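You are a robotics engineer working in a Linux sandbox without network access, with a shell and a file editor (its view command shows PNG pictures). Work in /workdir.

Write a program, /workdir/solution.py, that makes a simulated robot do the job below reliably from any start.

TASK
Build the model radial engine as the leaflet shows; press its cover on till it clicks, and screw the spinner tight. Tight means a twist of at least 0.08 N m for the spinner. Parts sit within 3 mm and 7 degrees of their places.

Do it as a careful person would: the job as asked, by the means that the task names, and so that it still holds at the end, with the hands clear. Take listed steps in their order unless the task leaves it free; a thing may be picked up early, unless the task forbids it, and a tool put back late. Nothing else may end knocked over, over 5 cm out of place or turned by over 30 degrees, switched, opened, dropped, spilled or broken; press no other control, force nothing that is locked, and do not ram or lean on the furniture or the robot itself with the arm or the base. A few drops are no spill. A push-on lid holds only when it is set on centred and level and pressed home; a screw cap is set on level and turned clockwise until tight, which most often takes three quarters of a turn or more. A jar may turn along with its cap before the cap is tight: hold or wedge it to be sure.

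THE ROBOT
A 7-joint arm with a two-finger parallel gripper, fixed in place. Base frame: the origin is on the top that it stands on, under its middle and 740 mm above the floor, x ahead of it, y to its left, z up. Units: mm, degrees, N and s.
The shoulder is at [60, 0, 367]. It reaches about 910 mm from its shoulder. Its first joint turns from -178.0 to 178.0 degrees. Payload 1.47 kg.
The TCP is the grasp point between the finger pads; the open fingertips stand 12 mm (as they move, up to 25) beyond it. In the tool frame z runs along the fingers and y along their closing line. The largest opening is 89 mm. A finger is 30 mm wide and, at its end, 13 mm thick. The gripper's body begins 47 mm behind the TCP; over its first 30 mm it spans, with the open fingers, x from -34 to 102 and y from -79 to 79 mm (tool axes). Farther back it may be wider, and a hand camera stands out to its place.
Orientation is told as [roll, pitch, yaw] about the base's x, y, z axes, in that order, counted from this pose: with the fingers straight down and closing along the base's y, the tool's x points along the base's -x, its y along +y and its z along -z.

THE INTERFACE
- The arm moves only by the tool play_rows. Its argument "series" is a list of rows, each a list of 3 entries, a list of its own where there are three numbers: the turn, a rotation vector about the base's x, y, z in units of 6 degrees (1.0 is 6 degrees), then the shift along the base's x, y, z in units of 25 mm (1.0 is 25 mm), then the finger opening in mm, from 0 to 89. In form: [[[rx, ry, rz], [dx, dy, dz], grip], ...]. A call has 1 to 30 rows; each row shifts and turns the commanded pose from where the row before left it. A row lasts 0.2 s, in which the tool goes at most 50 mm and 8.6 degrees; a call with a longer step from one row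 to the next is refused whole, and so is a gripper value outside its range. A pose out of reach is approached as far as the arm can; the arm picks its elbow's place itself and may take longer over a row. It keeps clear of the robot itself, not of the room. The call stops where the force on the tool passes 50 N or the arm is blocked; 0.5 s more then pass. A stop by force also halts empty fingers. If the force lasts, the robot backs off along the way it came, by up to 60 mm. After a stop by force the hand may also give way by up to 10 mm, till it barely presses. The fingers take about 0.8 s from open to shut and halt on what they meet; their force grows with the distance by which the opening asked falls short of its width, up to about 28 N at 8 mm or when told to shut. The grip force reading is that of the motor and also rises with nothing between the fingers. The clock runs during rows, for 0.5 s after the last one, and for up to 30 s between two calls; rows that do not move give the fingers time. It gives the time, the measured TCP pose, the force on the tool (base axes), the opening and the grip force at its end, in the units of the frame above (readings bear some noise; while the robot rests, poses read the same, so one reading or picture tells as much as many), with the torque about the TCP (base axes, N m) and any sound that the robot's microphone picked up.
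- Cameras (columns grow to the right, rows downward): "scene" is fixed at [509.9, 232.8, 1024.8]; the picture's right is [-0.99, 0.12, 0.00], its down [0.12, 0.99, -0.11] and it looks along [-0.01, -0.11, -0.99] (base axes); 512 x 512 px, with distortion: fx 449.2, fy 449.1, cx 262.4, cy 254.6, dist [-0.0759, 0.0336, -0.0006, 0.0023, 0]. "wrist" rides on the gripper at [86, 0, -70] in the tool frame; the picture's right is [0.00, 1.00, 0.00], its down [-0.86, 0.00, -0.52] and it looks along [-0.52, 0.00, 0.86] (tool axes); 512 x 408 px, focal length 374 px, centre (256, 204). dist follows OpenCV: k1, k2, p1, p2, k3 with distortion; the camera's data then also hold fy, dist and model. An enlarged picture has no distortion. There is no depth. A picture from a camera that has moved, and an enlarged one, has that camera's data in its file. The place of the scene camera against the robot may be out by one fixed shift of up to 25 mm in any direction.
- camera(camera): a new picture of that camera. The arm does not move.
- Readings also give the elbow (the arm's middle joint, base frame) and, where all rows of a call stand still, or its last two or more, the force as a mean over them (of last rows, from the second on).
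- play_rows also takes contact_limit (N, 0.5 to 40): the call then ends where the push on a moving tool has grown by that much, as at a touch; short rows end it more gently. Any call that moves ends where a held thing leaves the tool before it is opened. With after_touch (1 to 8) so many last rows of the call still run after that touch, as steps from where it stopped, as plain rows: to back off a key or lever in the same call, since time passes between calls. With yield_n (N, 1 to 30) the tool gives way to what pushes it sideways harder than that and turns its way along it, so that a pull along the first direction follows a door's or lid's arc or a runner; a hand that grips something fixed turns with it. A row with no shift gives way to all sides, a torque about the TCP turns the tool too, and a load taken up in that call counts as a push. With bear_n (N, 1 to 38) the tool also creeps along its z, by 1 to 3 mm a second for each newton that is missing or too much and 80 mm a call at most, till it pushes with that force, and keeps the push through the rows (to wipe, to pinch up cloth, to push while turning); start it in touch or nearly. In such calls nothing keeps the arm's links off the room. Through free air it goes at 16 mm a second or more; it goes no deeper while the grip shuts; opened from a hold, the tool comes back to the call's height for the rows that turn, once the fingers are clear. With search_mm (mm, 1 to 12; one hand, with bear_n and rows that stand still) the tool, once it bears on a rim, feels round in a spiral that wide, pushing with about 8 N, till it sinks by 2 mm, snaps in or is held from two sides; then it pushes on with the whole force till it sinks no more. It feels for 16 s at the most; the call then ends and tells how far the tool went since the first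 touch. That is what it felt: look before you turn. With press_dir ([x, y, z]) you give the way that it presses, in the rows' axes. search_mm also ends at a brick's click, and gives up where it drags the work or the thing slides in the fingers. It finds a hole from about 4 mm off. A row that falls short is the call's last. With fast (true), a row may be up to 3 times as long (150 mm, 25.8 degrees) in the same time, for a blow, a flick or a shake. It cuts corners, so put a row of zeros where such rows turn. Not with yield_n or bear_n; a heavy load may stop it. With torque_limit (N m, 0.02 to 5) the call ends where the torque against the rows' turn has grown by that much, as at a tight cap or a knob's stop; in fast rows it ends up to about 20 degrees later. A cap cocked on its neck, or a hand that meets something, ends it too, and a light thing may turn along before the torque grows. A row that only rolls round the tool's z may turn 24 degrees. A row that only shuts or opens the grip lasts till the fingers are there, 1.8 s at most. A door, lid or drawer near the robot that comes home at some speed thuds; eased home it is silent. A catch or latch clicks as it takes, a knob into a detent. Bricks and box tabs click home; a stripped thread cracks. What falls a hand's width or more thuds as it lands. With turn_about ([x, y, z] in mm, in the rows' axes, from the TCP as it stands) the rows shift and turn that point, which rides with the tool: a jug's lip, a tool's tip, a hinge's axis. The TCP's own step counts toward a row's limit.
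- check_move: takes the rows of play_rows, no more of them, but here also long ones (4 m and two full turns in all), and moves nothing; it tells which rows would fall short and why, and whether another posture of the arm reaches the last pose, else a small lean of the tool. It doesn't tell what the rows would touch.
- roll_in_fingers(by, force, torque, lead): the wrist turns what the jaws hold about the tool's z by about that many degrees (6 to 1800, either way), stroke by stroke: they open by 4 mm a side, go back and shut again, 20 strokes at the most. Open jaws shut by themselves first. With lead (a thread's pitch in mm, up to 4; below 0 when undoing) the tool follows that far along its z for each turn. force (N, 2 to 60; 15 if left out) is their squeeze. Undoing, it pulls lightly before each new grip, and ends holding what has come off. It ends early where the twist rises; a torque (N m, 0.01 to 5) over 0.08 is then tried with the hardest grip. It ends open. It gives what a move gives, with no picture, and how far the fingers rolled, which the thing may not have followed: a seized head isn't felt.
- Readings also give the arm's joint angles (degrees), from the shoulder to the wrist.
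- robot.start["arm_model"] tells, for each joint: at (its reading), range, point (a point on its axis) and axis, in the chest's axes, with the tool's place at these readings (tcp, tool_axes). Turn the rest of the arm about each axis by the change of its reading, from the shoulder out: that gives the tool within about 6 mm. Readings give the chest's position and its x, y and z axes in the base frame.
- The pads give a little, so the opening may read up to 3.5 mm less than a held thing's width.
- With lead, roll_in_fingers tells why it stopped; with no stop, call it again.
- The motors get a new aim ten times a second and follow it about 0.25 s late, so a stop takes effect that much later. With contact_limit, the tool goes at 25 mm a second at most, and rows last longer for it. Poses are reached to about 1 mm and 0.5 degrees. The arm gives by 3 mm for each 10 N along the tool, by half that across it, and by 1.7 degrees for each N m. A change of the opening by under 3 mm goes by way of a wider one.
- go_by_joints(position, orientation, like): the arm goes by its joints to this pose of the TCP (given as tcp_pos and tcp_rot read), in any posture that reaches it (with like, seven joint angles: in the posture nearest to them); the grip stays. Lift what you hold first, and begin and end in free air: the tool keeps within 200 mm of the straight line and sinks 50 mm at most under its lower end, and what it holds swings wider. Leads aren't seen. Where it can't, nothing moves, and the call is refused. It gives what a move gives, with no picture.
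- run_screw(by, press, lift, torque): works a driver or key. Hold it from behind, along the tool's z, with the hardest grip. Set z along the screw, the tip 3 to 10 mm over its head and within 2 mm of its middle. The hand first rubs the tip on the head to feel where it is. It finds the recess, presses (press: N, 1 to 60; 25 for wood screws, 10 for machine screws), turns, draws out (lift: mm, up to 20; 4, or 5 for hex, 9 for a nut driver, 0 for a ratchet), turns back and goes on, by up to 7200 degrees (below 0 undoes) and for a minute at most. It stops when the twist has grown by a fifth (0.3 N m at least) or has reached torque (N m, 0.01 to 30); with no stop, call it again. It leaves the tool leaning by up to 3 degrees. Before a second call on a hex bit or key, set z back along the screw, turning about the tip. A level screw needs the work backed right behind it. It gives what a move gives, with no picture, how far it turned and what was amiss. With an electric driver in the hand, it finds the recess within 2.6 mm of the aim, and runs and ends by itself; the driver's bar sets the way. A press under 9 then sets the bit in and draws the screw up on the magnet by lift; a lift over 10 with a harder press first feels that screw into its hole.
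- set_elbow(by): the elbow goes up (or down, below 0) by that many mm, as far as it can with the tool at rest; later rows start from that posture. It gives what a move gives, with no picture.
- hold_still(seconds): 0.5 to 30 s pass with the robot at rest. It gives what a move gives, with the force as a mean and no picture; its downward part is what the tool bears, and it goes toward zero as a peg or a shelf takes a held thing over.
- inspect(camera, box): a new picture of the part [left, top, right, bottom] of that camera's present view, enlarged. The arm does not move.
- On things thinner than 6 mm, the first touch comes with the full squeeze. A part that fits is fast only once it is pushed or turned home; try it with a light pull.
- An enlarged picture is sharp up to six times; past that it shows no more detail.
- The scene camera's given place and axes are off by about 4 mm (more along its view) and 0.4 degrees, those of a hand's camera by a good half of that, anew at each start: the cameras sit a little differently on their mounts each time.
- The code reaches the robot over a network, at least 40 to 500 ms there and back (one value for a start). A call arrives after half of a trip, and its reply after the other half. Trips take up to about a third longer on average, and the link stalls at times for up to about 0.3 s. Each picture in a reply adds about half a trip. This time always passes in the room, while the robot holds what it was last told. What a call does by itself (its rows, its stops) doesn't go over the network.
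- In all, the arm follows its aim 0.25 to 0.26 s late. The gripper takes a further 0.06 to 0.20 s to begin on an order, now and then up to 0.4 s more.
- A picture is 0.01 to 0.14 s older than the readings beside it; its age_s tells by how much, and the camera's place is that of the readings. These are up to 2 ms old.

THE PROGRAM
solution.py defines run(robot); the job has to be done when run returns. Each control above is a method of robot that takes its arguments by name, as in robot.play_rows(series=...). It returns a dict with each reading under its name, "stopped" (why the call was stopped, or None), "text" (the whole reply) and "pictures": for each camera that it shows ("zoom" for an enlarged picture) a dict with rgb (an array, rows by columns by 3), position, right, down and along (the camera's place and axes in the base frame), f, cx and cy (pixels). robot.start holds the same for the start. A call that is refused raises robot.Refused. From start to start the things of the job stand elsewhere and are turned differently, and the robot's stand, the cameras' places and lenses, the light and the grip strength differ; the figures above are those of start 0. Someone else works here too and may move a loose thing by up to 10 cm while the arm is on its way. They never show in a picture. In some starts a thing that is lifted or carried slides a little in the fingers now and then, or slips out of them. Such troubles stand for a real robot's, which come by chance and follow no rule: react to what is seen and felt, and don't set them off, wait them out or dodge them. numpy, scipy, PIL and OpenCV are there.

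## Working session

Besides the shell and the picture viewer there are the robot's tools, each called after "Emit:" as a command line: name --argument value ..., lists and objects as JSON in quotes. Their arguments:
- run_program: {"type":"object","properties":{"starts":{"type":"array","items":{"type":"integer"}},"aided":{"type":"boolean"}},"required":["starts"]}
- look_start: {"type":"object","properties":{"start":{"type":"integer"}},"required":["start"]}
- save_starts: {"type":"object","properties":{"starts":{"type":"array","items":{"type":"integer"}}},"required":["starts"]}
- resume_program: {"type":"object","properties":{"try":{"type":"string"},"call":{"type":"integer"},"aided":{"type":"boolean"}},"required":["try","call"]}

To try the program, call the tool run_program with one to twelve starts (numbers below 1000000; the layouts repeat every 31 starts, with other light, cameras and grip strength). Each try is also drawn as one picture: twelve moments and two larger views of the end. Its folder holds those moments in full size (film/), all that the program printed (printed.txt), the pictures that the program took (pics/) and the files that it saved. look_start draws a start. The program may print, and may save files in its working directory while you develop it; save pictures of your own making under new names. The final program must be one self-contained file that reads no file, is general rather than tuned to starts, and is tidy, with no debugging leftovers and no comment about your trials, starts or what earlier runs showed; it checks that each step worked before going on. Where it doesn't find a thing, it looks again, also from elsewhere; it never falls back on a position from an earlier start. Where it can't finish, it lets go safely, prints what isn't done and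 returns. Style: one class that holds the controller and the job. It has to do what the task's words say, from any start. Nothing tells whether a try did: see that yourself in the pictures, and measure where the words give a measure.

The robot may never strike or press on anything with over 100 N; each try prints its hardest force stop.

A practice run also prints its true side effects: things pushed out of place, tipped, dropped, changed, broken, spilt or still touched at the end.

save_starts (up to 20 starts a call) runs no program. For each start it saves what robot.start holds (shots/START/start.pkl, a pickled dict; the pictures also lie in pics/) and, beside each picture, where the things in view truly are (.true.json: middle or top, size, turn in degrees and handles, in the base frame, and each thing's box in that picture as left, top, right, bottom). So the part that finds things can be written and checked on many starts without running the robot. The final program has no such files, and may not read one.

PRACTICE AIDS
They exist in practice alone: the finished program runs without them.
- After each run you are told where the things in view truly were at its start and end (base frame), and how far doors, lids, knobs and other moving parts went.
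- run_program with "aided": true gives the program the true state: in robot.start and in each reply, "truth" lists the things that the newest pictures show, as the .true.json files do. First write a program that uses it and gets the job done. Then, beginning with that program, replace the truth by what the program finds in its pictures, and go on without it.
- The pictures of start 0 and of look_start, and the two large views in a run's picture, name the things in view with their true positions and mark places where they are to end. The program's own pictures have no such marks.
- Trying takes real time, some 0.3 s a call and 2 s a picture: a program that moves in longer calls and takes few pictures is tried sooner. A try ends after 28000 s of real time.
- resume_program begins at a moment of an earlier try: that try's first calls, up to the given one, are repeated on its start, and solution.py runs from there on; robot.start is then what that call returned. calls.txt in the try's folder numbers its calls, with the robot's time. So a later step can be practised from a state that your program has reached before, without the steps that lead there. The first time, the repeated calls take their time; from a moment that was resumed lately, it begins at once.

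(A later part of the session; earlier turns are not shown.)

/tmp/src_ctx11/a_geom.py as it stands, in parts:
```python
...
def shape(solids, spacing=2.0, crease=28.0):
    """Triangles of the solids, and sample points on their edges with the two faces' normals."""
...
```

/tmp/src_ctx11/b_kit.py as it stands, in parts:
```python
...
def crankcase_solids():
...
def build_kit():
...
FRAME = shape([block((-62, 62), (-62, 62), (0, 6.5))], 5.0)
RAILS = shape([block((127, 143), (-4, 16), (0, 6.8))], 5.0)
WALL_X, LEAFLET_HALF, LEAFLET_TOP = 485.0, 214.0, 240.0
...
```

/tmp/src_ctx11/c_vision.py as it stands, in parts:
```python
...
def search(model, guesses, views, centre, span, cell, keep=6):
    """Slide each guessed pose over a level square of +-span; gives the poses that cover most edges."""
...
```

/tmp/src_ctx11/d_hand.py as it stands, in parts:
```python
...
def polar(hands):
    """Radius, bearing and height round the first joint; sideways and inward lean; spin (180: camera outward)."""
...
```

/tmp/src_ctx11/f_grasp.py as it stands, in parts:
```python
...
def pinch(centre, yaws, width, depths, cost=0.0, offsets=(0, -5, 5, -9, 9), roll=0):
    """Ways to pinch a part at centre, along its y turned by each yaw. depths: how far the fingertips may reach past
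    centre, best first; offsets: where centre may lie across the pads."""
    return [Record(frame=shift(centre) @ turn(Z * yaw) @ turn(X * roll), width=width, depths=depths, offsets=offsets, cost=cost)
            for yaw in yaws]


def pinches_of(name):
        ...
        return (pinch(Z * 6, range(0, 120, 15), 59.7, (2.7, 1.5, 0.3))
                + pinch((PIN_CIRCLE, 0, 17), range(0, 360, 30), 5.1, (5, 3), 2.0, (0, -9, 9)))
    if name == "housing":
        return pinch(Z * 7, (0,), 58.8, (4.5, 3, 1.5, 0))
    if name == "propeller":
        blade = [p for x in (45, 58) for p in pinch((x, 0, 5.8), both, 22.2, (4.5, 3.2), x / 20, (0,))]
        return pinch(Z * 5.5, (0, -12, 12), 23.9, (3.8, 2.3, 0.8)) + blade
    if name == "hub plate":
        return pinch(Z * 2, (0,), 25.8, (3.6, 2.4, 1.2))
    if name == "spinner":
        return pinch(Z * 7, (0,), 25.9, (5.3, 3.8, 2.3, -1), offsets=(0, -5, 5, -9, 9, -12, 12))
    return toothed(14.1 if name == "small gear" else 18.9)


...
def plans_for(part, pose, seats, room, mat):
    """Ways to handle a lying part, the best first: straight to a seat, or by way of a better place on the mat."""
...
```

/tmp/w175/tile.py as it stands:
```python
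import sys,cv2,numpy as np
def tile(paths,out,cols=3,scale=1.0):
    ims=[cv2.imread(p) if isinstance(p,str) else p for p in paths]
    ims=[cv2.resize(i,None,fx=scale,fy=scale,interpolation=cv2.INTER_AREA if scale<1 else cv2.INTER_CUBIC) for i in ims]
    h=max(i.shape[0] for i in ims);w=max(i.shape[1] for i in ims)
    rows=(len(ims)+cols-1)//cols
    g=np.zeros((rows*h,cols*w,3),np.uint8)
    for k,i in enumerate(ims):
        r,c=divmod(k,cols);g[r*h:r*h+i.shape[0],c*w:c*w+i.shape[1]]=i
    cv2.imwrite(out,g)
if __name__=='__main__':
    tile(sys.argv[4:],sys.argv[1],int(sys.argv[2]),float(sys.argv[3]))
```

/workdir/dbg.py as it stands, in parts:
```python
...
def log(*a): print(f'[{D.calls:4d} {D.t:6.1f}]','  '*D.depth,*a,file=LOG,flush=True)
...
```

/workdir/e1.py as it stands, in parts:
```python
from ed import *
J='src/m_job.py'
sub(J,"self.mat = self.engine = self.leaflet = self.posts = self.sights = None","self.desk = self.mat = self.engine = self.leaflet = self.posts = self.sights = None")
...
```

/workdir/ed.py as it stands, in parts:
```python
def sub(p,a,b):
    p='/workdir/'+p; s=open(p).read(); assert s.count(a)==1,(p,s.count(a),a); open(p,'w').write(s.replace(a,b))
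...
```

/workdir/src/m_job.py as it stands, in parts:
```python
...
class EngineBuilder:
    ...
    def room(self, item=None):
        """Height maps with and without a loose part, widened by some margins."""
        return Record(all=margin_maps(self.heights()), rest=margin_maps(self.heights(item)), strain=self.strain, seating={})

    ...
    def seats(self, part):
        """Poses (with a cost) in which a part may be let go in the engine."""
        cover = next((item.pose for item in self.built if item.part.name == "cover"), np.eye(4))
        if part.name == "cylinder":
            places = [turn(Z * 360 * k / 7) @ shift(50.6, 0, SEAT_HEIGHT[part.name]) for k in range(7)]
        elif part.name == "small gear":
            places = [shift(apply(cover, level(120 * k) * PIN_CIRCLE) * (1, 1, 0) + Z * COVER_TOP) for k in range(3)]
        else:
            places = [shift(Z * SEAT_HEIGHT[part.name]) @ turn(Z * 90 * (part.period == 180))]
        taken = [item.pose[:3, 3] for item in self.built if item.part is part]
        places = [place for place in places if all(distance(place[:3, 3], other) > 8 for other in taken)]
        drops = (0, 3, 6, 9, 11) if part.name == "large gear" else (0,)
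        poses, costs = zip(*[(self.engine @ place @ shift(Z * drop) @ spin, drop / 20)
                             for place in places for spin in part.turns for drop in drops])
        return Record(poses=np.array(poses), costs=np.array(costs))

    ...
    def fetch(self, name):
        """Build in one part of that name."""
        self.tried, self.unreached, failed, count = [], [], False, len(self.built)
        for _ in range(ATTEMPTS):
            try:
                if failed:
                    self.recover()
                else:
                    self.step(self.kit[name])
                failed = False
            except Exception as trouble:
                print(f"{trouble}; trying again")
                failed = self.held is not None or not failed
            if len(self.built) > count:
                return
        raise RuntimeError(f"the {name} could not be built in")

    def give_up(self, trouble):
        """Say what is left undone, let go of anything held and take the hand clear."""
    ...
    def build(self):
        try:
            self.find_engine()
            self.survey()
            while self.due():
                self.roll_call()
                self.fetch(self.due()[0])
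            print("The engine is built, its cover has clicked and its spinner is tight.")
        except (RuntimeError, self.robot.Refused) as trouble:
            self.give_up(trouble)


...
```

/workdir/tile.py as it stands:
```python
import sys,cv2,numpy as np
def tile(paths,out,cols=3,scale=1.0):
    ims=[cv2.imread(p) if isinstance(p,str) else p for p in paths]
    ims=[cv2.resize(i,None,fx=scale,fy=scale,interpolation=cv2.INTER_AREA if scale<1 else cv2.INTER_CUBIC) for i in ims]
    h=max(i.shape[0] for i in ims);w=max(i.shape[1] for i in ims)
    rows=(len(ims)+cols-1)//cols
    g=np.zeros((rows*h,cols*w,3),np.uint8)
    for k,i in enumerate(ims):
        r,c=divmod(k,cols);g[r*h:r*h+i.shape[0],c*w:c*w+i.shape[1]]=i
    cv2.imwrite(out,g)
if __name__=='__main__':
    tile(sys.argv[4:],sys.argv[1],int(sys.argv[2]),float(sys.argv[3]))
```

```bash
cd /workdir && for r in runs/04[0-6]_*; do [ -f $r/log.txt ] && awk -v r=$r '/plan plan hub plate/{p=$0} /picked w|missed the hub/{ if(p!=""){ sub(/.*o[0-9]+ /,"",p); print r, substr(p,1,42), ($0 ~ /missed/ ? "MISSED" : "ok " $0); p="" } }' $r/log.txt; done | sed 's/\[ *[0-9]* *[0-9.]*\] *picked//' | cut -c1-120 | awk '{$1=$1};1'
```

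```text
runs/041_start156 [458. -3. 43. 3. -0. 205.] [466. 14. ok w 25.3 [-44 28 38 131 -29 30 -6]
runs/041_start157 [426. -9. 43. 0. 0. 169.] [420. 10. ok w 26.1 [ 23 21 -30 137 24 27 -6]
runs/041_start158 [421. -9. 43. 2. 0. 164.] [417. 10. ok w 26.1 [ 1 18 -10 138 11 25 6]
runs/041_start159 [437. 18. 42. 1. -1. 199.] [492. 33. ok w 26.0 [ 31 20 -12 136 13 24 -29]
runs/041_start162 [421. -9. 42. 1. 0. 165.] [417. 10. ok w 25.5 [ -4 17 -5 139 6 25 10]
runs/041_start164 [418. 5. 43. 0. 0. 148.] [445. 23. MISSED
runs/041_start164 [423. 7. 43. 2. 1. 250.] [454. 23. ok w 25.5 [ 2 18 4 138 1 25 -72]
runs/041_start166 [481. -71. 43. 0. 1. 156.] [434. -55. ok w 25.3 [-46 28 -24 125 21 32 8]
runs/041_start167 [471. -8. 42. 1. 1. 163.] [466. 9. ok w 25.3 [-38 28 29 126 -22 33 32]
runs/041_start168 [468. 4. 43. 2. 1. 108.] [491. 20. ok w 25.9 [ 35 28 -31 126 30 34 49]
runs/044_start161 [376. 13. 43. 1. -1. 213.] [422. 31. MISSED
runs/044_start161 [380. 12. 43. -0. -1. 150.] [422. 31. ok w 25.2 [ 7 11 5 149 -3 19 32]
runs/044_start165 [417. 5. 42. 2. 0. 154.] [445. 23. ok w 25.5 [ 13 17 -8 140 10 24 17]
runs/044_start170 [468. 4. 43. -0. 0. 263.] [491. 20. ok w 26.1 [ 10 24 -5 128 3 29 -85]
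runs/044_start188 [422. -9. 43. -0. 1. 166.] [417. 10. ok w 25.6 [ 17 20 -24 138 18 26 1]
runs/044_start189 [431. -9. 42. 1. 1. 175.] [426. 10. ok w 25.1 [ -8 19 -1 136 4 26 2]
runs/044_start190 [436. 18. 43. 1. -1. 248.] [491. 33. ok w 26.1 [ 5 19 12 137 -7 24 -64]
runs/044_start193 [421. -9. 43. 2. -1. 157.] [417. 10. ok w 25.8 [ 26 21 -33 138 31 26 -1]
runs/044_start194 [418. 5. 43. 0. 0. 147.] [444. 22. ok w 26.1 [ 30 19 -24 139 19 25 19]
runs/044_start197 [481. -71. 43. 2. -1. 111.] [434. -55. ok w 26.0 [-21 38 -51 123 52 41 33]
runs/044_start199 [467. 4. 43. 1. 2. 151.] [490. 20. ok w 25.2 [ 27 26 -23 126 21 33 13]
runs/045_start187 [466. -2. 43. 2. -0. 158.] [476. 15. ok w 26.1 [-20 24 16 129 -10 28 27]
runs/045_start191 [466. -2. 43. 2. -0. 155.] [475. 15. ok w 25.8 [ 8 24 -10 129 12 28 15]
runs/045_start200 [471. -8. 42. 0. 1. 164.] [465. 9. ok w 25.7 [ 23 28 -30 126 26 33 -2]
runs/046_start195 [418. 5. 43. 0. 1. 264.] [444. 23. ok w 25.7 [ 16 18 -10 139 7 25 -90]
runs/046_start217 [470. -8. 43. 2. 0. 165.] [465. 9. ok w 25.7 [ 14 26 -21 128 22 30 -2]
runs/046_start218 [465. -2. 43. 2. -0. 159.] [475. 15. ok w 25.7 [-32 26 28 129 -20 29 34]
runs/046_start219 [422. -9. 43. 0. 1. 160.] [417. 10. ok w 26.1 [ -4 17 -4 139 3 24 17]
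runs/046_start220 [422. -9. 43. 0. 0. 102.] [416. 9. ok w 25.8 [ 13 19 -20 138 16 25 66]
runs/046_start221 [437. 18. 43. 2. 0. 139.] [491. 33. ok w 25.6 [ 6 20 11 135 -4 25 42]
runs/046_start223 [376. 13. 43. 0. 1. 211.] [422. 31. ok w 24.9 [ 13 12 0 148 0 21 -31]
runs/046_start225 [417. 5. 43. 0. -2. 268.] [443. 22. MISSED
runs/046_start225 [410. 5. 43. 1. -1. 117.] [443. 22. ok w 25.6 [-23 17 25 142 -15 22 73]
runs/046_start227 [416. 5. 43. 2. -1. 247.] [443. 22. ok w 25.3 [-41 22 40 140 -30 24 -46]
runs/046_start229 [470. -8. 43. 3. -1. 96.] [465. 9. MISSED
runs/046_start229 [488. -8. 41. -2. 26. 182.] [460. 9. ok w 25.9 [-27 50 27 87 -21 75 12]
runs/046_start230 [468. 4. 43. 2. 1. 141.] [491. 20. ok w 25.6 [ 27 26 -23 127 22 32 22]
runs/046_start232 [476. 4. 42. 2. -1. 162.] [500. 20. ok w 25.1 [ -9 24 12 129 -6 27 22]
```

```bash
cd /workdir && cat > hub.py <<'E'
import glob,re
num=lambda s:[float(x) for x in re.findall(r'-?\d+\.?\d*',s)]
rows=[]
for r in sorted(glob.glob('runs/04[0-6]_*')):
    try: L=open(r+'/log.txt').read().split('\n')
    except: continue
    for i,l in enumerate(L):
        if 'plan plan hub plate' in l:
            loc=[x for x in L[:i] if 'locate hub plate' in x or 'tumbled hub' in x][-1]
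            z=num(loc[loc.index('plate'):])[2]
            tcp=num(l[l.index('tcp'):])[:3]
            for k in range(i+1,min(i+12,len(L))):
                if 'play_rows 2 {}' in L[k]:
                    p=num(L[k][L[k].index(' p ['):]); nx=L[k+1]
                    p2=num(nx[nx.index(' p ['):]) if 'play_rows' in nx else None
                    rows.append((p2[2] if p2 else p[2],r[5:],z,tcp,p[:7],'MISS' if p2 else '')); break
for x in sorted(rows): print(*x)
E
python3 hub.py
```

```text
41.2 046_start229 14.62 [5.0, 0.0, 26.1] [543.1, -66.0, 41.2, -0.4, -1.0, -0.6, 25.9] 
41.8 044_start188 16.42 [0.0, 0.0, 26.1] [477.0, -66.2, 41.8, 0.9, -0.2, 1.2, 25.6] 
41.8 044_start199 16.6 [0.0, 0.0, 26.1] [525.9, 34.8, 41.8, 0.1, 0.1, 0.2, 25.6] 
41.8 045_start187 16.49 [0.0, 0.0, 26.1] [525.2, -14.4, 41.8, 0.0, -0.6, 0.7, 26.1] 
42.1 044_start193 17.19 [0.0, 0.0, 26.1] [476.0, -64.8, 42.1, -0.4, 0.5, 0.0, 25.8] 
42.2 046_start230 16.99 [0.0, 0.0, 26.1] [525.5, 33.4, 42.2, 0.0, -0.2, 0.5, 25.6] 
42.4 044_start165 16.31 [0.0, 0.0, 26.1] [475.3, 35.1, 42.4, 0.4, 0.2, -0.5, 25.5] 
42.4 045_start200 16.29 [0.0, 0.0, 26.1] [526.2, -64.4, 42.4, -0.1, -0.4, -0.3, 25.7] 
42.4 046_start217 16.62 [0.0, 0.0, 26.1] [526.0, -65.1, 42.4, -0.5, 0.4, -0.1, 25.7] 
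42.4 046_start218 16.79 [0.0, 0.0, 26.1] [525.5, -15.1, 42.4, 0.4, 0.1, 0.3, 25.7] 
42.4 046_start220 16.67 [0.0, 0.0, 26.1] [476.2, -66.5, 42.4, 0.0, 0.7, -0.7, 25.8] 
42.7 044_start161 16.69 [0.0, 0.0, 26.1] [432.0, 81.2, 42.7, 0.6, 0.4, 0.4, 25.2] 
42.7 044_start189 16.24 [-9.0, 0.0, 26.1] [485.3, -67.3, 42.7, 0.7, -0.5, 0.1, 25.1] 
42.7 044_start190 16.87 [0.0, 0.0, 26.1] [475.2, 133.1, 42.7, 0.6, 0.8, 0.2, 26.1] 
42.7 044_start194 16.9 [0.0, 0.0, 26.1] [477.5, 33.8, 42.7, -0.5, -0.3, 0.1, 26.1] 
42.7 045_start191 16.44 [0.0, 0.0, 26.1] [526.0, -15.6, 42.7, 0.0, -0.7, 0.3, 25.8] 
42.8 046_start232 16.23 [-9.0, 0.0, 26.1] [533.9, 31.7, 42.8, -0.4, -0.6, 0.1, 25.1] 
42.9 044_start170 16.72 [0.0, 0.0, 26.1] [527.4, 35.7, 42.9, -0.3, -0.7, 0.2, 26.1] 
42.9 046_start195 16.55 [0.0, 0.0, 26.1] [477.2, 35.3, 42.9, 0.9, 0.5, 0.8, 25.7] 
43.0 046_start221 16.93 [0.0, 0.0, 26.1] [475.1, 135.7, 43.0, -0.1, 0.7, 0.8, 25.6] 
43.0 046_start227 16.83 [0.0, 0.0, 26.1] [474.6, 33.6, 43.0, 0.0, 0.2, -0.5, 25.3] 
43.2 046_start229 16.55 [0.0, 0.0, 26.1] [526.8, -66.4, 45.2, 2.1, -0.8, 2.3, 16.3] MISS
43.3 046_start219 16.75 [0.0, 0.0, 26.1] [476.3, -64.5, 43.3, -0.5, 0.5, 1.0, 26.1] 
43.3 046_start223 16.89 [0.0, 0.0, 26.1] [426.8, 85.1, 43.3, -0.3, -0.6, 0.2, 24.9] 
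43.4 044_start197 16.66 [0.0, 0.0, 26.1] [219.4, -453.3, 43.4, 0.3, 0.1, -0.2, 26.0] 
43.4 046_start225 16.57 [0.0, 0.0, 26.1] [467.5, 34.9, 43.4, -0.2, -0.1, -0.5, 25.6] 
44.2 046_start225 17.2 [0.0, 0.0, 26.1] [472.9, 34.5, 44.3, -1.6, 0.1, 1.9, 15.7] MISS
45.9 041_start164 17.04 [0.0, 0.0, 26.1] [476.6, 35.3, 45.9, -0.5, 0.1, 1.4, 15.8] 
46.2 044_start161 17.1 [0.0, 0.0, 26.1] [427.5, 84.3, 46.1, -1.5, 0.8, 5.4, 15.2] MISS
```

```bash
cd /workdir && cat > /tmp/e2.py <<'E'
import sys; sys.path.insert(0,'/workdir')
from ed import *
sub('src/f_grasp.py','pinch(Z * 2, (0,), 25.8, (3.6, 2.4, 1.2))','pinch(Z * 2, (0,), 25.8, (2.4,)) + pinch(Z * 2, (0,), 25.8, (1.2,), 0.8)')
sub('src/b_kit.py','(-4, 16), (0, 6.8))','(-4, 16), (0, 5))')
sub('src/m_job.py','''        drops = (0, 3, 6, 9, 11) if part.name == "large gear" else (0,)
''','''        drops = {"large gear": (0, 3, 6, 9, 11), "hub plate": (0, 1.3)}.get(part.name, (0,))
''')
sub('src/m_job.py','''        except (RuntimeError, self.robot.Refused) as trouble:
            self.give_up(trouble)''','''        except Exception as trouble:
            self.give_up(trouble)''')
E
python3 /tmp/e2.py && ./mk.sh && python3 lint.py; ls runs/046_start229/state*; cat dev.py | head -40; ls main*.py; cat main2.py
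```

```text
1973 /workdir/solution.py
unused def __init__
unused push_plans seats
runs/046_start229/state0038.pkl
runs/046_start229/state0094.pkl
runs/046_start229/state0128.pkl
runs/046_start229/state0204.pkl
runs/046_start229/state0237.pkl
runs/046_start229/state0268.pkl
runs/046_start229/state0301.pkl
runs/046_start229/state0336.pkl
runs/046_start229/state0389.pkl
runs/046_start229/state0428.pkl
runs/046_start229/state0463.pkl
runs/046_start229/state0496.pkl
runs/046_start229/state0532.pkl
runs/046_start229/state0612.pkl
runs/046_start229/state0676.pkl
runs/046_start229/state0709.pkl
runs/046_start229/state0744.pkl
runs/046_start229/state0804.pkl
import json,glob,pickle,numpy as np,cv2,time
np.set_printoptions(precision=2,suppress=True,linewidth=150)
for f in sorted(glob.glob('/workdir/src/[a-y]_*.py')): exec(compile(open(f).read(),f,'exec'))
from tile import tile
def draw(model,pose,view,col=(0,255,255),im=None,up=1):
    if im is None: im=cv2.resize(view.rgb[:,:,::-1],None,fx=up,fy=up,interpolation=cv2.INTER_CUBIC).copy()
    i=outline(model,apply(inverse(pose),view.eye)); P=apply(pose,model.points[i])
    if view.hiding is not None: P=P[~hidden(view.eye,P,view.hiding)]
    for u,v in (project(view,P)+.5)*up-.5: cv2.circle(im,(int(u*16),int(v*16)),12,col,-1,cv2.LINE_AA,4)
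    return im
def ps(p): return f"{p[:3,3]} yaw {heading(p[:3,0]):.2f} tilt {angle(p[:3,2],Z):.2f}"
def fit_dims(make,dims,pose,pics,error,free_pose=range(6),free_cam=False,sigmas=(1.2,.8,.5,.3,.2,.12,.12),fixed=()):
    dims=dict(dims); names=[k for k in dims if k not in fixed]; d0=dict(dims); n=len(names)
    for sigma in sigmas:
      for rep in range(2):
        m=make(**dims); D=[]
        for k in names:
            m2=make(**{**dims,k:dims[k]+.002}); dist,j=cKDTree(np.c_[m2.points,np.abs(m2.tangents)]).query(np.c_[m.points,np.abs(m.tangents)]); D.append((m2.points[j]-m.points)/.002*(dist<.02)[:,None])
        D=np.array(D).reshape(n,len(m.points),3); tree=cKDTree(m.points)
        E=[find_edges(m,pose,make_view(p,error),3*sigma) for p in pics]; I=[tree.query(e.points)[1] for e in E]; base=[e.points.copy() for e in E]
        dd=np.zeros(n)
        for it in range(4):
            lhs=np.diag(np.r_[np.full(6,.01),np.full(3,.01),np.full(3,1),np.full(n,.3)]); rhs=np.zeros(12+n); W=[];M=[]
            for e,i,b,p in zip(E,I,base,pics):
                v=make_view(p,error); e.points=b+np.einsum('k,kij->ij',dd,D[:,i])
                miss,w,P,g=edge_terms(e,pose,v,sigma)
                rows=np.c_[g,np.radians(np.cross(P-pose[:3,3],g)),-g@v.axes.T,np.radians(np.cross(P-v.eye,g))@v.axes.T,np.einsum('kij,ij->ik',D[:,i],g@pose[:3,:3])]
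                t=w/(4*sigma)**2; lhs+=rows.T@(rows*t[:,None]); rhs+=rows.T@(t*miss); W.append(w); M.append(miss)
            fr=list(free_pose)+(list(range(6,12)) if free_cam else [])+list(range(12,12+n))
            s=np.zeros(12+n); s[fr]=np.linalg.solve(lhs[np.ix_(fr,fr)],rhs[fr])
            pose=nudged(pose,s[:6]); error=error+s[6:12]; dd+=s[12:]
        for k,x in zip(names,dd): dims[k]+=x
    print(ps(pose),'err',error,'match',np.array([w.mean() for w in W]),'rms',np.sqrt(np.average(np.concatenate(M)**2,weights=np.concatenate(W))).round(3)); print({k:round(float(v),2) for k,v in dims.items()})
    return dims,pose,error
def load_pic(png):
    d=json.load(open(png[:-4]+'.json')); d={k:(np.array(v) if isinstance(v,list) else v) for k,v in d.items()}
    d['rgb']=cv2.imread(png)[:,:,::-1].copy(); return d
def load_survey(s):
    r=sorted(glob.glob(f'/workdir/runs/00[89]_start{s}'))[-1]; st=pickle.load(open(r+'/state.pkl','rb'))
    return st['engine'],[make_view(load_pic(p),st['err']) for p in sorted(glob.glob(r+'/pics/*zoom.png'))[-6:]],st['err']
main1.py
main10.py
main2.py
main3.py
main4.py
main5.py
main6.py
main7.py
main8.py
main9.py
def main(j):
    j.find_engine(); j.survey(); j.tried=[]
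    for k in range(7):
        hard=[i for i in j.loose if i.pose[0,3]<182 and -130<i.pose[1,3]<230]
        if not hard: break
        i=hard[0]
        try:
            j.options=lambda part:((i,p) for p in (plans_for,skewed_plans,push_plans))
            item,plan=j.reach_for(i.part)
            if plan.action=='push': j.push(item,plan); j.study(item); continue
            j.pick_up(item,plan.pick)
            if plan.action=='seat': j.put_down()
            else: j.stage(plan)
            j.study(j.loose[-1])
        except RuntimeError: j.recover()
```

```bash
cd /workdir && cat > hub2.py <<'E'
from dev import *
import re
kit=build_kit()
for r in sorted(glob.glob('runs/046_*')):
    L=open(r+'/log.txt').read()
    c=int(re.search(r'\[ *(\d+) +[\d.]+\] *> fetch hub plate',L).group(1))
    st=pickle.load(open(f'{r}/state{c:04d}.pkl','rb'))
    j=EngineBuilder.__new__(EngineBuilder); j.kit=kit; j.case=shape(crankcase_solids(),2.5); vars(j).update(st['s'])
    one=lambda d:Record(**{**d,'part':kit[d['part']]})
    j.loose=[one(d) for d in st['loose']]; j.built=[one(d) for d in st['built']]
    it=[i for i in j.loose if i.part.name=='hub plate'][0]
    sp=sorted(glob.glob(r+'/study*.pkl')); sp=[p for p in sp if int(p[-8:-4])>c][0]
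    it.pose=pickle.load(open(sp,'rb'))['out'][0]
    p=next(plans_for(it.part,it.pose,j.seats(it.part),j.room(it),j.mat))
    print(r[5:],it.pose[2,3].round(1),p.action,round(p.cost,2),p.pick.grasp[:3,3],polar(p.pick.hand).round(),p.berth[2,3].round(1))
E
python3 hub2.py
```

```text
046_start195 16.6 seat 0.26 [ 0.    0.   24.92] [418.   5.  41.   0.   1. 144.] 110.9
046_start217 16.6 seat 0.29 [ 0.    0.   24.92] [470.  -8.  42.   2.   0. 225.] 110.9
046_start218 16.8 seat 0.24 [ 0.    0.   24.92] [465.  -2.  42.   2.  -0. 144.] 110.9
046_start219 16.7 seat 0.21 [ 0.    0.   24.92] [422.  -9.  42.   0.   1. 160.] 110.9
046_start220 16.7 seat 0.2 [ 0.    0.   24.92] [422.  -9.  42.   0.   0. 162.] 110.8
046_start221 16.9 seat 0.2 [ 0.    0.   24.92] [437.  18.  42.   2.   0. 199.] 110.9
046_start223 16.9 seat 0.21 [ 0.    0.   24.92] [376.  13.  42.   0.   1. 211.] 110.9
046_start225 17.2 seat 0.25 [ 0.    0.   24.92] [417.   5.  42.   0.  -2. 148.] 110.9
046_start227 16.8 seat 0.27 [ 0.    0.   24.92] [416.   5.  42.   2.  -1. 217.] 110.9
046_start229 16.6 seat 0.31 [ 0.    0.   24.92] [470.  -8.  41.   3.  -1. 231.] 110.9
046_start230 17.0 seat 0.25 [ 0.    0.   24.92] [468.   4.  42.   2.   1. 216.] 110.9
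046_start232 16.2 seat 0.64 [ 0.    0.   24.92] [467.   4.  41.   2.  -1. 251.] 110.9
```

Emit:
run_program --starts '[222,224,231]'

```text
start 222: the program ran to its end; ended at 1356 s after 713 calls; force stops 0; side effects: none; picture: runs/047_start222/film.png
truly, at the start (base frame, mm): exhaust ring middle [729.0, -19.0, 16.0], turned -4.0 degrees; finned cylinder middle [476.0, -38.0, 21.0], turned 90.0 degrees; finned cylinder middle [564.0, 279.0, 11.0], turned -172.0 degrees; finned cylinder middle [413.0, 73.0, 21.0], turned 92.0 degrees; finned cylinder middle [290.0, 26.0, 21.0], turned 102.0 degrees; finned cylinder middle [428.0, 281.0, 11.0], turned -146.0 degrees; finned cylinder middle [330.0, 280.0, 11.0], turned 27.0 degrees; finned cylinder middle [306.0, 108.0, 21.0], turned 12.0 degrees; ignition ring middle [815.0, 112.0, 16.0], turned 8.0 degrees; large gear middle [793.0, 211.0, 15.0], turned -107.0 degrees; small gear middle [639.0, 61.0, 15.0], turned 144.0 degrees; small gear middle [651.0, 251.0, 15.0], turned 168.0 degrees; small gear middle [434.0, 197.0, 15.0], turned 63.0 degrees; gear housing middle [711.0, 248.0, 22.0], turned 176.0 degrees; propeller middle [247.0, -43.0, 16.0], turned 88.0 degrees; hub plate middle [526.0, -15.0, 19.0], turned 180.0 degrees
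truly, at the end (base frame, mm): exhaust ring middle [520.0, 120.0, 32.0], turned 0.0 degrees; finned cylinder middle [481.0, 88.0, 56.0], turned -141.0 degrees; finned cylinder middle [520.0, 69.0, 56.0], turned -90.0 degrees; finned cylinder middle [498.0, 166.0, 56.0], turned 116.0 degrees; finned cylinder middle [560.0, 89.0, 56.0], turned -39.0 degrees; finned cylinder middle [471.0, 132.0, 56.0], turned 167.0 degrees; finned cylinder middle [570.0, 132.0, 56.0], turned 13.0 degrees; finned cylinder middle [543.0, 166.0, 56.0], turned 64.0 degrees; ignition ring middle [520.0, 120.0, 75.0], turned 0.0 degrees; gear housing middle [521.0, 120.0, 88.0], turned 172.0 degrees; propeller middle [521.0, 120.0, 105.0], turned 179.0 degrees; hub plate middle [520.0, 120.0, 112.0], turned 161.0 degrees; crankcase cover middle [520.0, 120.0, 77.0], turned 180.0 degrees; spinner middle [520.0, 120.0, 128.0], turned -24.0 degrees; crankcase middle [520.0, 120.0, 68.0], turned 180.0 degrees; engine kit board middle [520.0, 95.0, 9.0], turned 180.0 degrees
The engine is built, its cover has clicked and its spinner is tight.

start 224: the program ran to its end; ended at 1770 s after 829 calls; force stops 0; side effects: none; picture: runs/047_start224/film.png
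truly, at the start (base frame, mm): exhaust ring middle [682.0, -31.0, 16.0], turned 179.0 degrees; finned cylinder middle [154.0, 76.0, 11.0], turned 78.0 degrees; finned cylinder middle [334.0, 112.0, 21.0], turned -180.0 degrees; finned cylinder middle [615.0, 158.0, 21.0], turned 91.0 degrees; finned cylinder middle [368.0, -33.0, 21.0], turned -117.0 degrees; finned cylinder middle [332.0, 186.0, 21.0], turned -168.0 degrees; finned cylinder middle [150.0, 198.0, 11.0], turned -94.0 degrees; finned cylinder middle [177.0, -24.0, 21.0], turned 157.0 degrees; ignition ring middle [454.0, 209.0, 15.0], turned -51.0 degrees; large gear middle [602.0, 235.0, 5.0], turned 174.0 degrees; small gear middle [698.0, -101.0, 15.0], turned -64.0 degrees; small gear middle [810.0, -74.0, 5.0], turned 37.0 degrees; small gear middle [584.0, 114.0, 15.0], turned -87.0 degrees; gear housing middle [670.0, 163.0, 22.0], turned 180.0 degrees; propeller middle [280.0, -87.0, 16.0], turned 180.0 degrees; hub plate middle [476.0, -65.0, 19.0], turned 180.0 degrees
truly, at the end (base frame, mm): exhaust ring middle [470.0, 71.0, 32.0], turned 180.0 degrees; finned cylinder middle [448.0, 116.0, 56.0], turned 116.0 degrees; finned cylinder middle [520.0, 81.0, 56.0], turned 13.0 degrees; finned cylinder middle [510.0, 39.0, 56.0], turned -39.0 degrees; finned cylinder middle [470.0, 19.0, 56.0], turned -90.0 degrees; finned cylinder middle [421.0, 82.0, 56.0], turned 167.0 degrees; finned cylinder middle [492.0, 116.0, 56.0], turned 64.0 degrees; finned cylinder middle [431.0, 38.0, 56.0], turned -141.0 degrees; ignition ring middle [470.0, 70.0, 75.0], turned 0.0 degrees; gear housing middle [470.0, 71.0, 88.0], turned -167.0 degrees; propeller middle [470.0, 70.0, 105.0], turned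 180.0 degrees; hub plate middle [470.0, 70.0, 112.0], turned -128.0 degrees; crankcase cover middle [470.0, 70.0, 77.0], turned -59.0 degrees; spinner middle [470.0, 70.0, 128.0], turned 79.0 degrees; crankcase middle [470.0, 70.0, 68.0], turned 180.0 degrees; engine kit board middle [470.0, 45.0, 9.0], turned 180.0 degrees
the arm was stopped (stopped in row 7: the held thing left the tool; the commanded pose is now the measured one); trying again
the fingers missed the cylinder; trying again
The engine is built, its cover has clicked and its spinner is tight.

start 231: the program ran to its end; ended at 1223 s after 663 calls; force stops 0; side effects: none; picture: runs/047_start231/film.png
truly, at the start (base frame, mm): exhaust ring middle [742.0, -53.0, 16.0], turned 180.0 degrees; finned cylinder middle [302.0, 18.0, 21.0], turned -117.0 degrees; finned cylinder middle [223.0, -19.0, 21.0], turned 89.0 degrees; finned cylinder middle [388.0, -41.0, 21.0], turned -10.0 degrees; finned cylinder middle [269.0, 199.0, 21.0], turned 9.0 degrees; finned cylinder middle [354.0, 113.0, 21.0], turned 117.0 degrees; finned cylinder middle [559.0, -19.0, 21.0], turned -170.0 degrees; finned cylinder middle [471.0, 219.0, 17.0], turned -69.0 degrees; ignition ring middle [711.0, 61.0, 16.0], turned -19.0 degrees; large gear middle [708.0, 237.0, 5.0], turned -30.0 degrees; small gear middle [614.0, 218.0, 5.0], turned 122.0 degrees; small gear middle [572.0, 148.0, 15.0], turned -3.0 degrees; small gear middle [428.0, 216.0, 5.0], turned 132.0 degrees; gear housing middle [720.0, 163.0, 22.0], turned 180.0 degrees; propeller middle [330.0, -87.0, 16.0], turned 180.0 degrees; hub plate middle [526.0, -65.0, 19.0], turned 180.0 degrees
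truly, at the end (base frame, mm): exhaust ring middle [520.0, 71.0, 32.0], turned -180.0 degrees; finned cylinder middle [498.0, 116.0, 56.0], turned 116.0 degrees; finned cylinder middle [543.0, 116.0, 56.0], turned 64.0 degrees; finned cylinder middle [570.0, 81.0, 56.0], turned 13.0 degrees; finned cylinder middle [560.0, 39.0, 56.0], turned -39.0 degrees; finned cylinder middle [481.0, 38.0, 56.0], turned -141.0 degrees; finned cylinder middle [520.0, 19.0, 56.0], turned -90.0 degrees; finned cylinder middle [471.0, 82.0, 56.0], turned 167.0 degrees; ignition ring middle [521.0, 70.0, 75.0], turned 0.0 degrees; gear housing middle [520.0, 70.0, 88.0], turned -165.0 degrees; propeller middle [521.0, 70.0, 105.0], turned 180.0 degrees; hub plate middle [520.0, 70.0, 112.0], turned 156.0 degrees; crankcase cover middle [521.0, 70.0, 77.0], turned -180.0 degrees; spinner middle [521.0, 70.0, 128.0], turned 83.0 degrees; crankcase middle [521.0, 70.0, 68.0], turned 180.0 degrees; engine kit board middle [520.0, 45.0, 9.0], turned 180.0 degrees
The engine is built, its cover has clicked and its spinner is tight.
```

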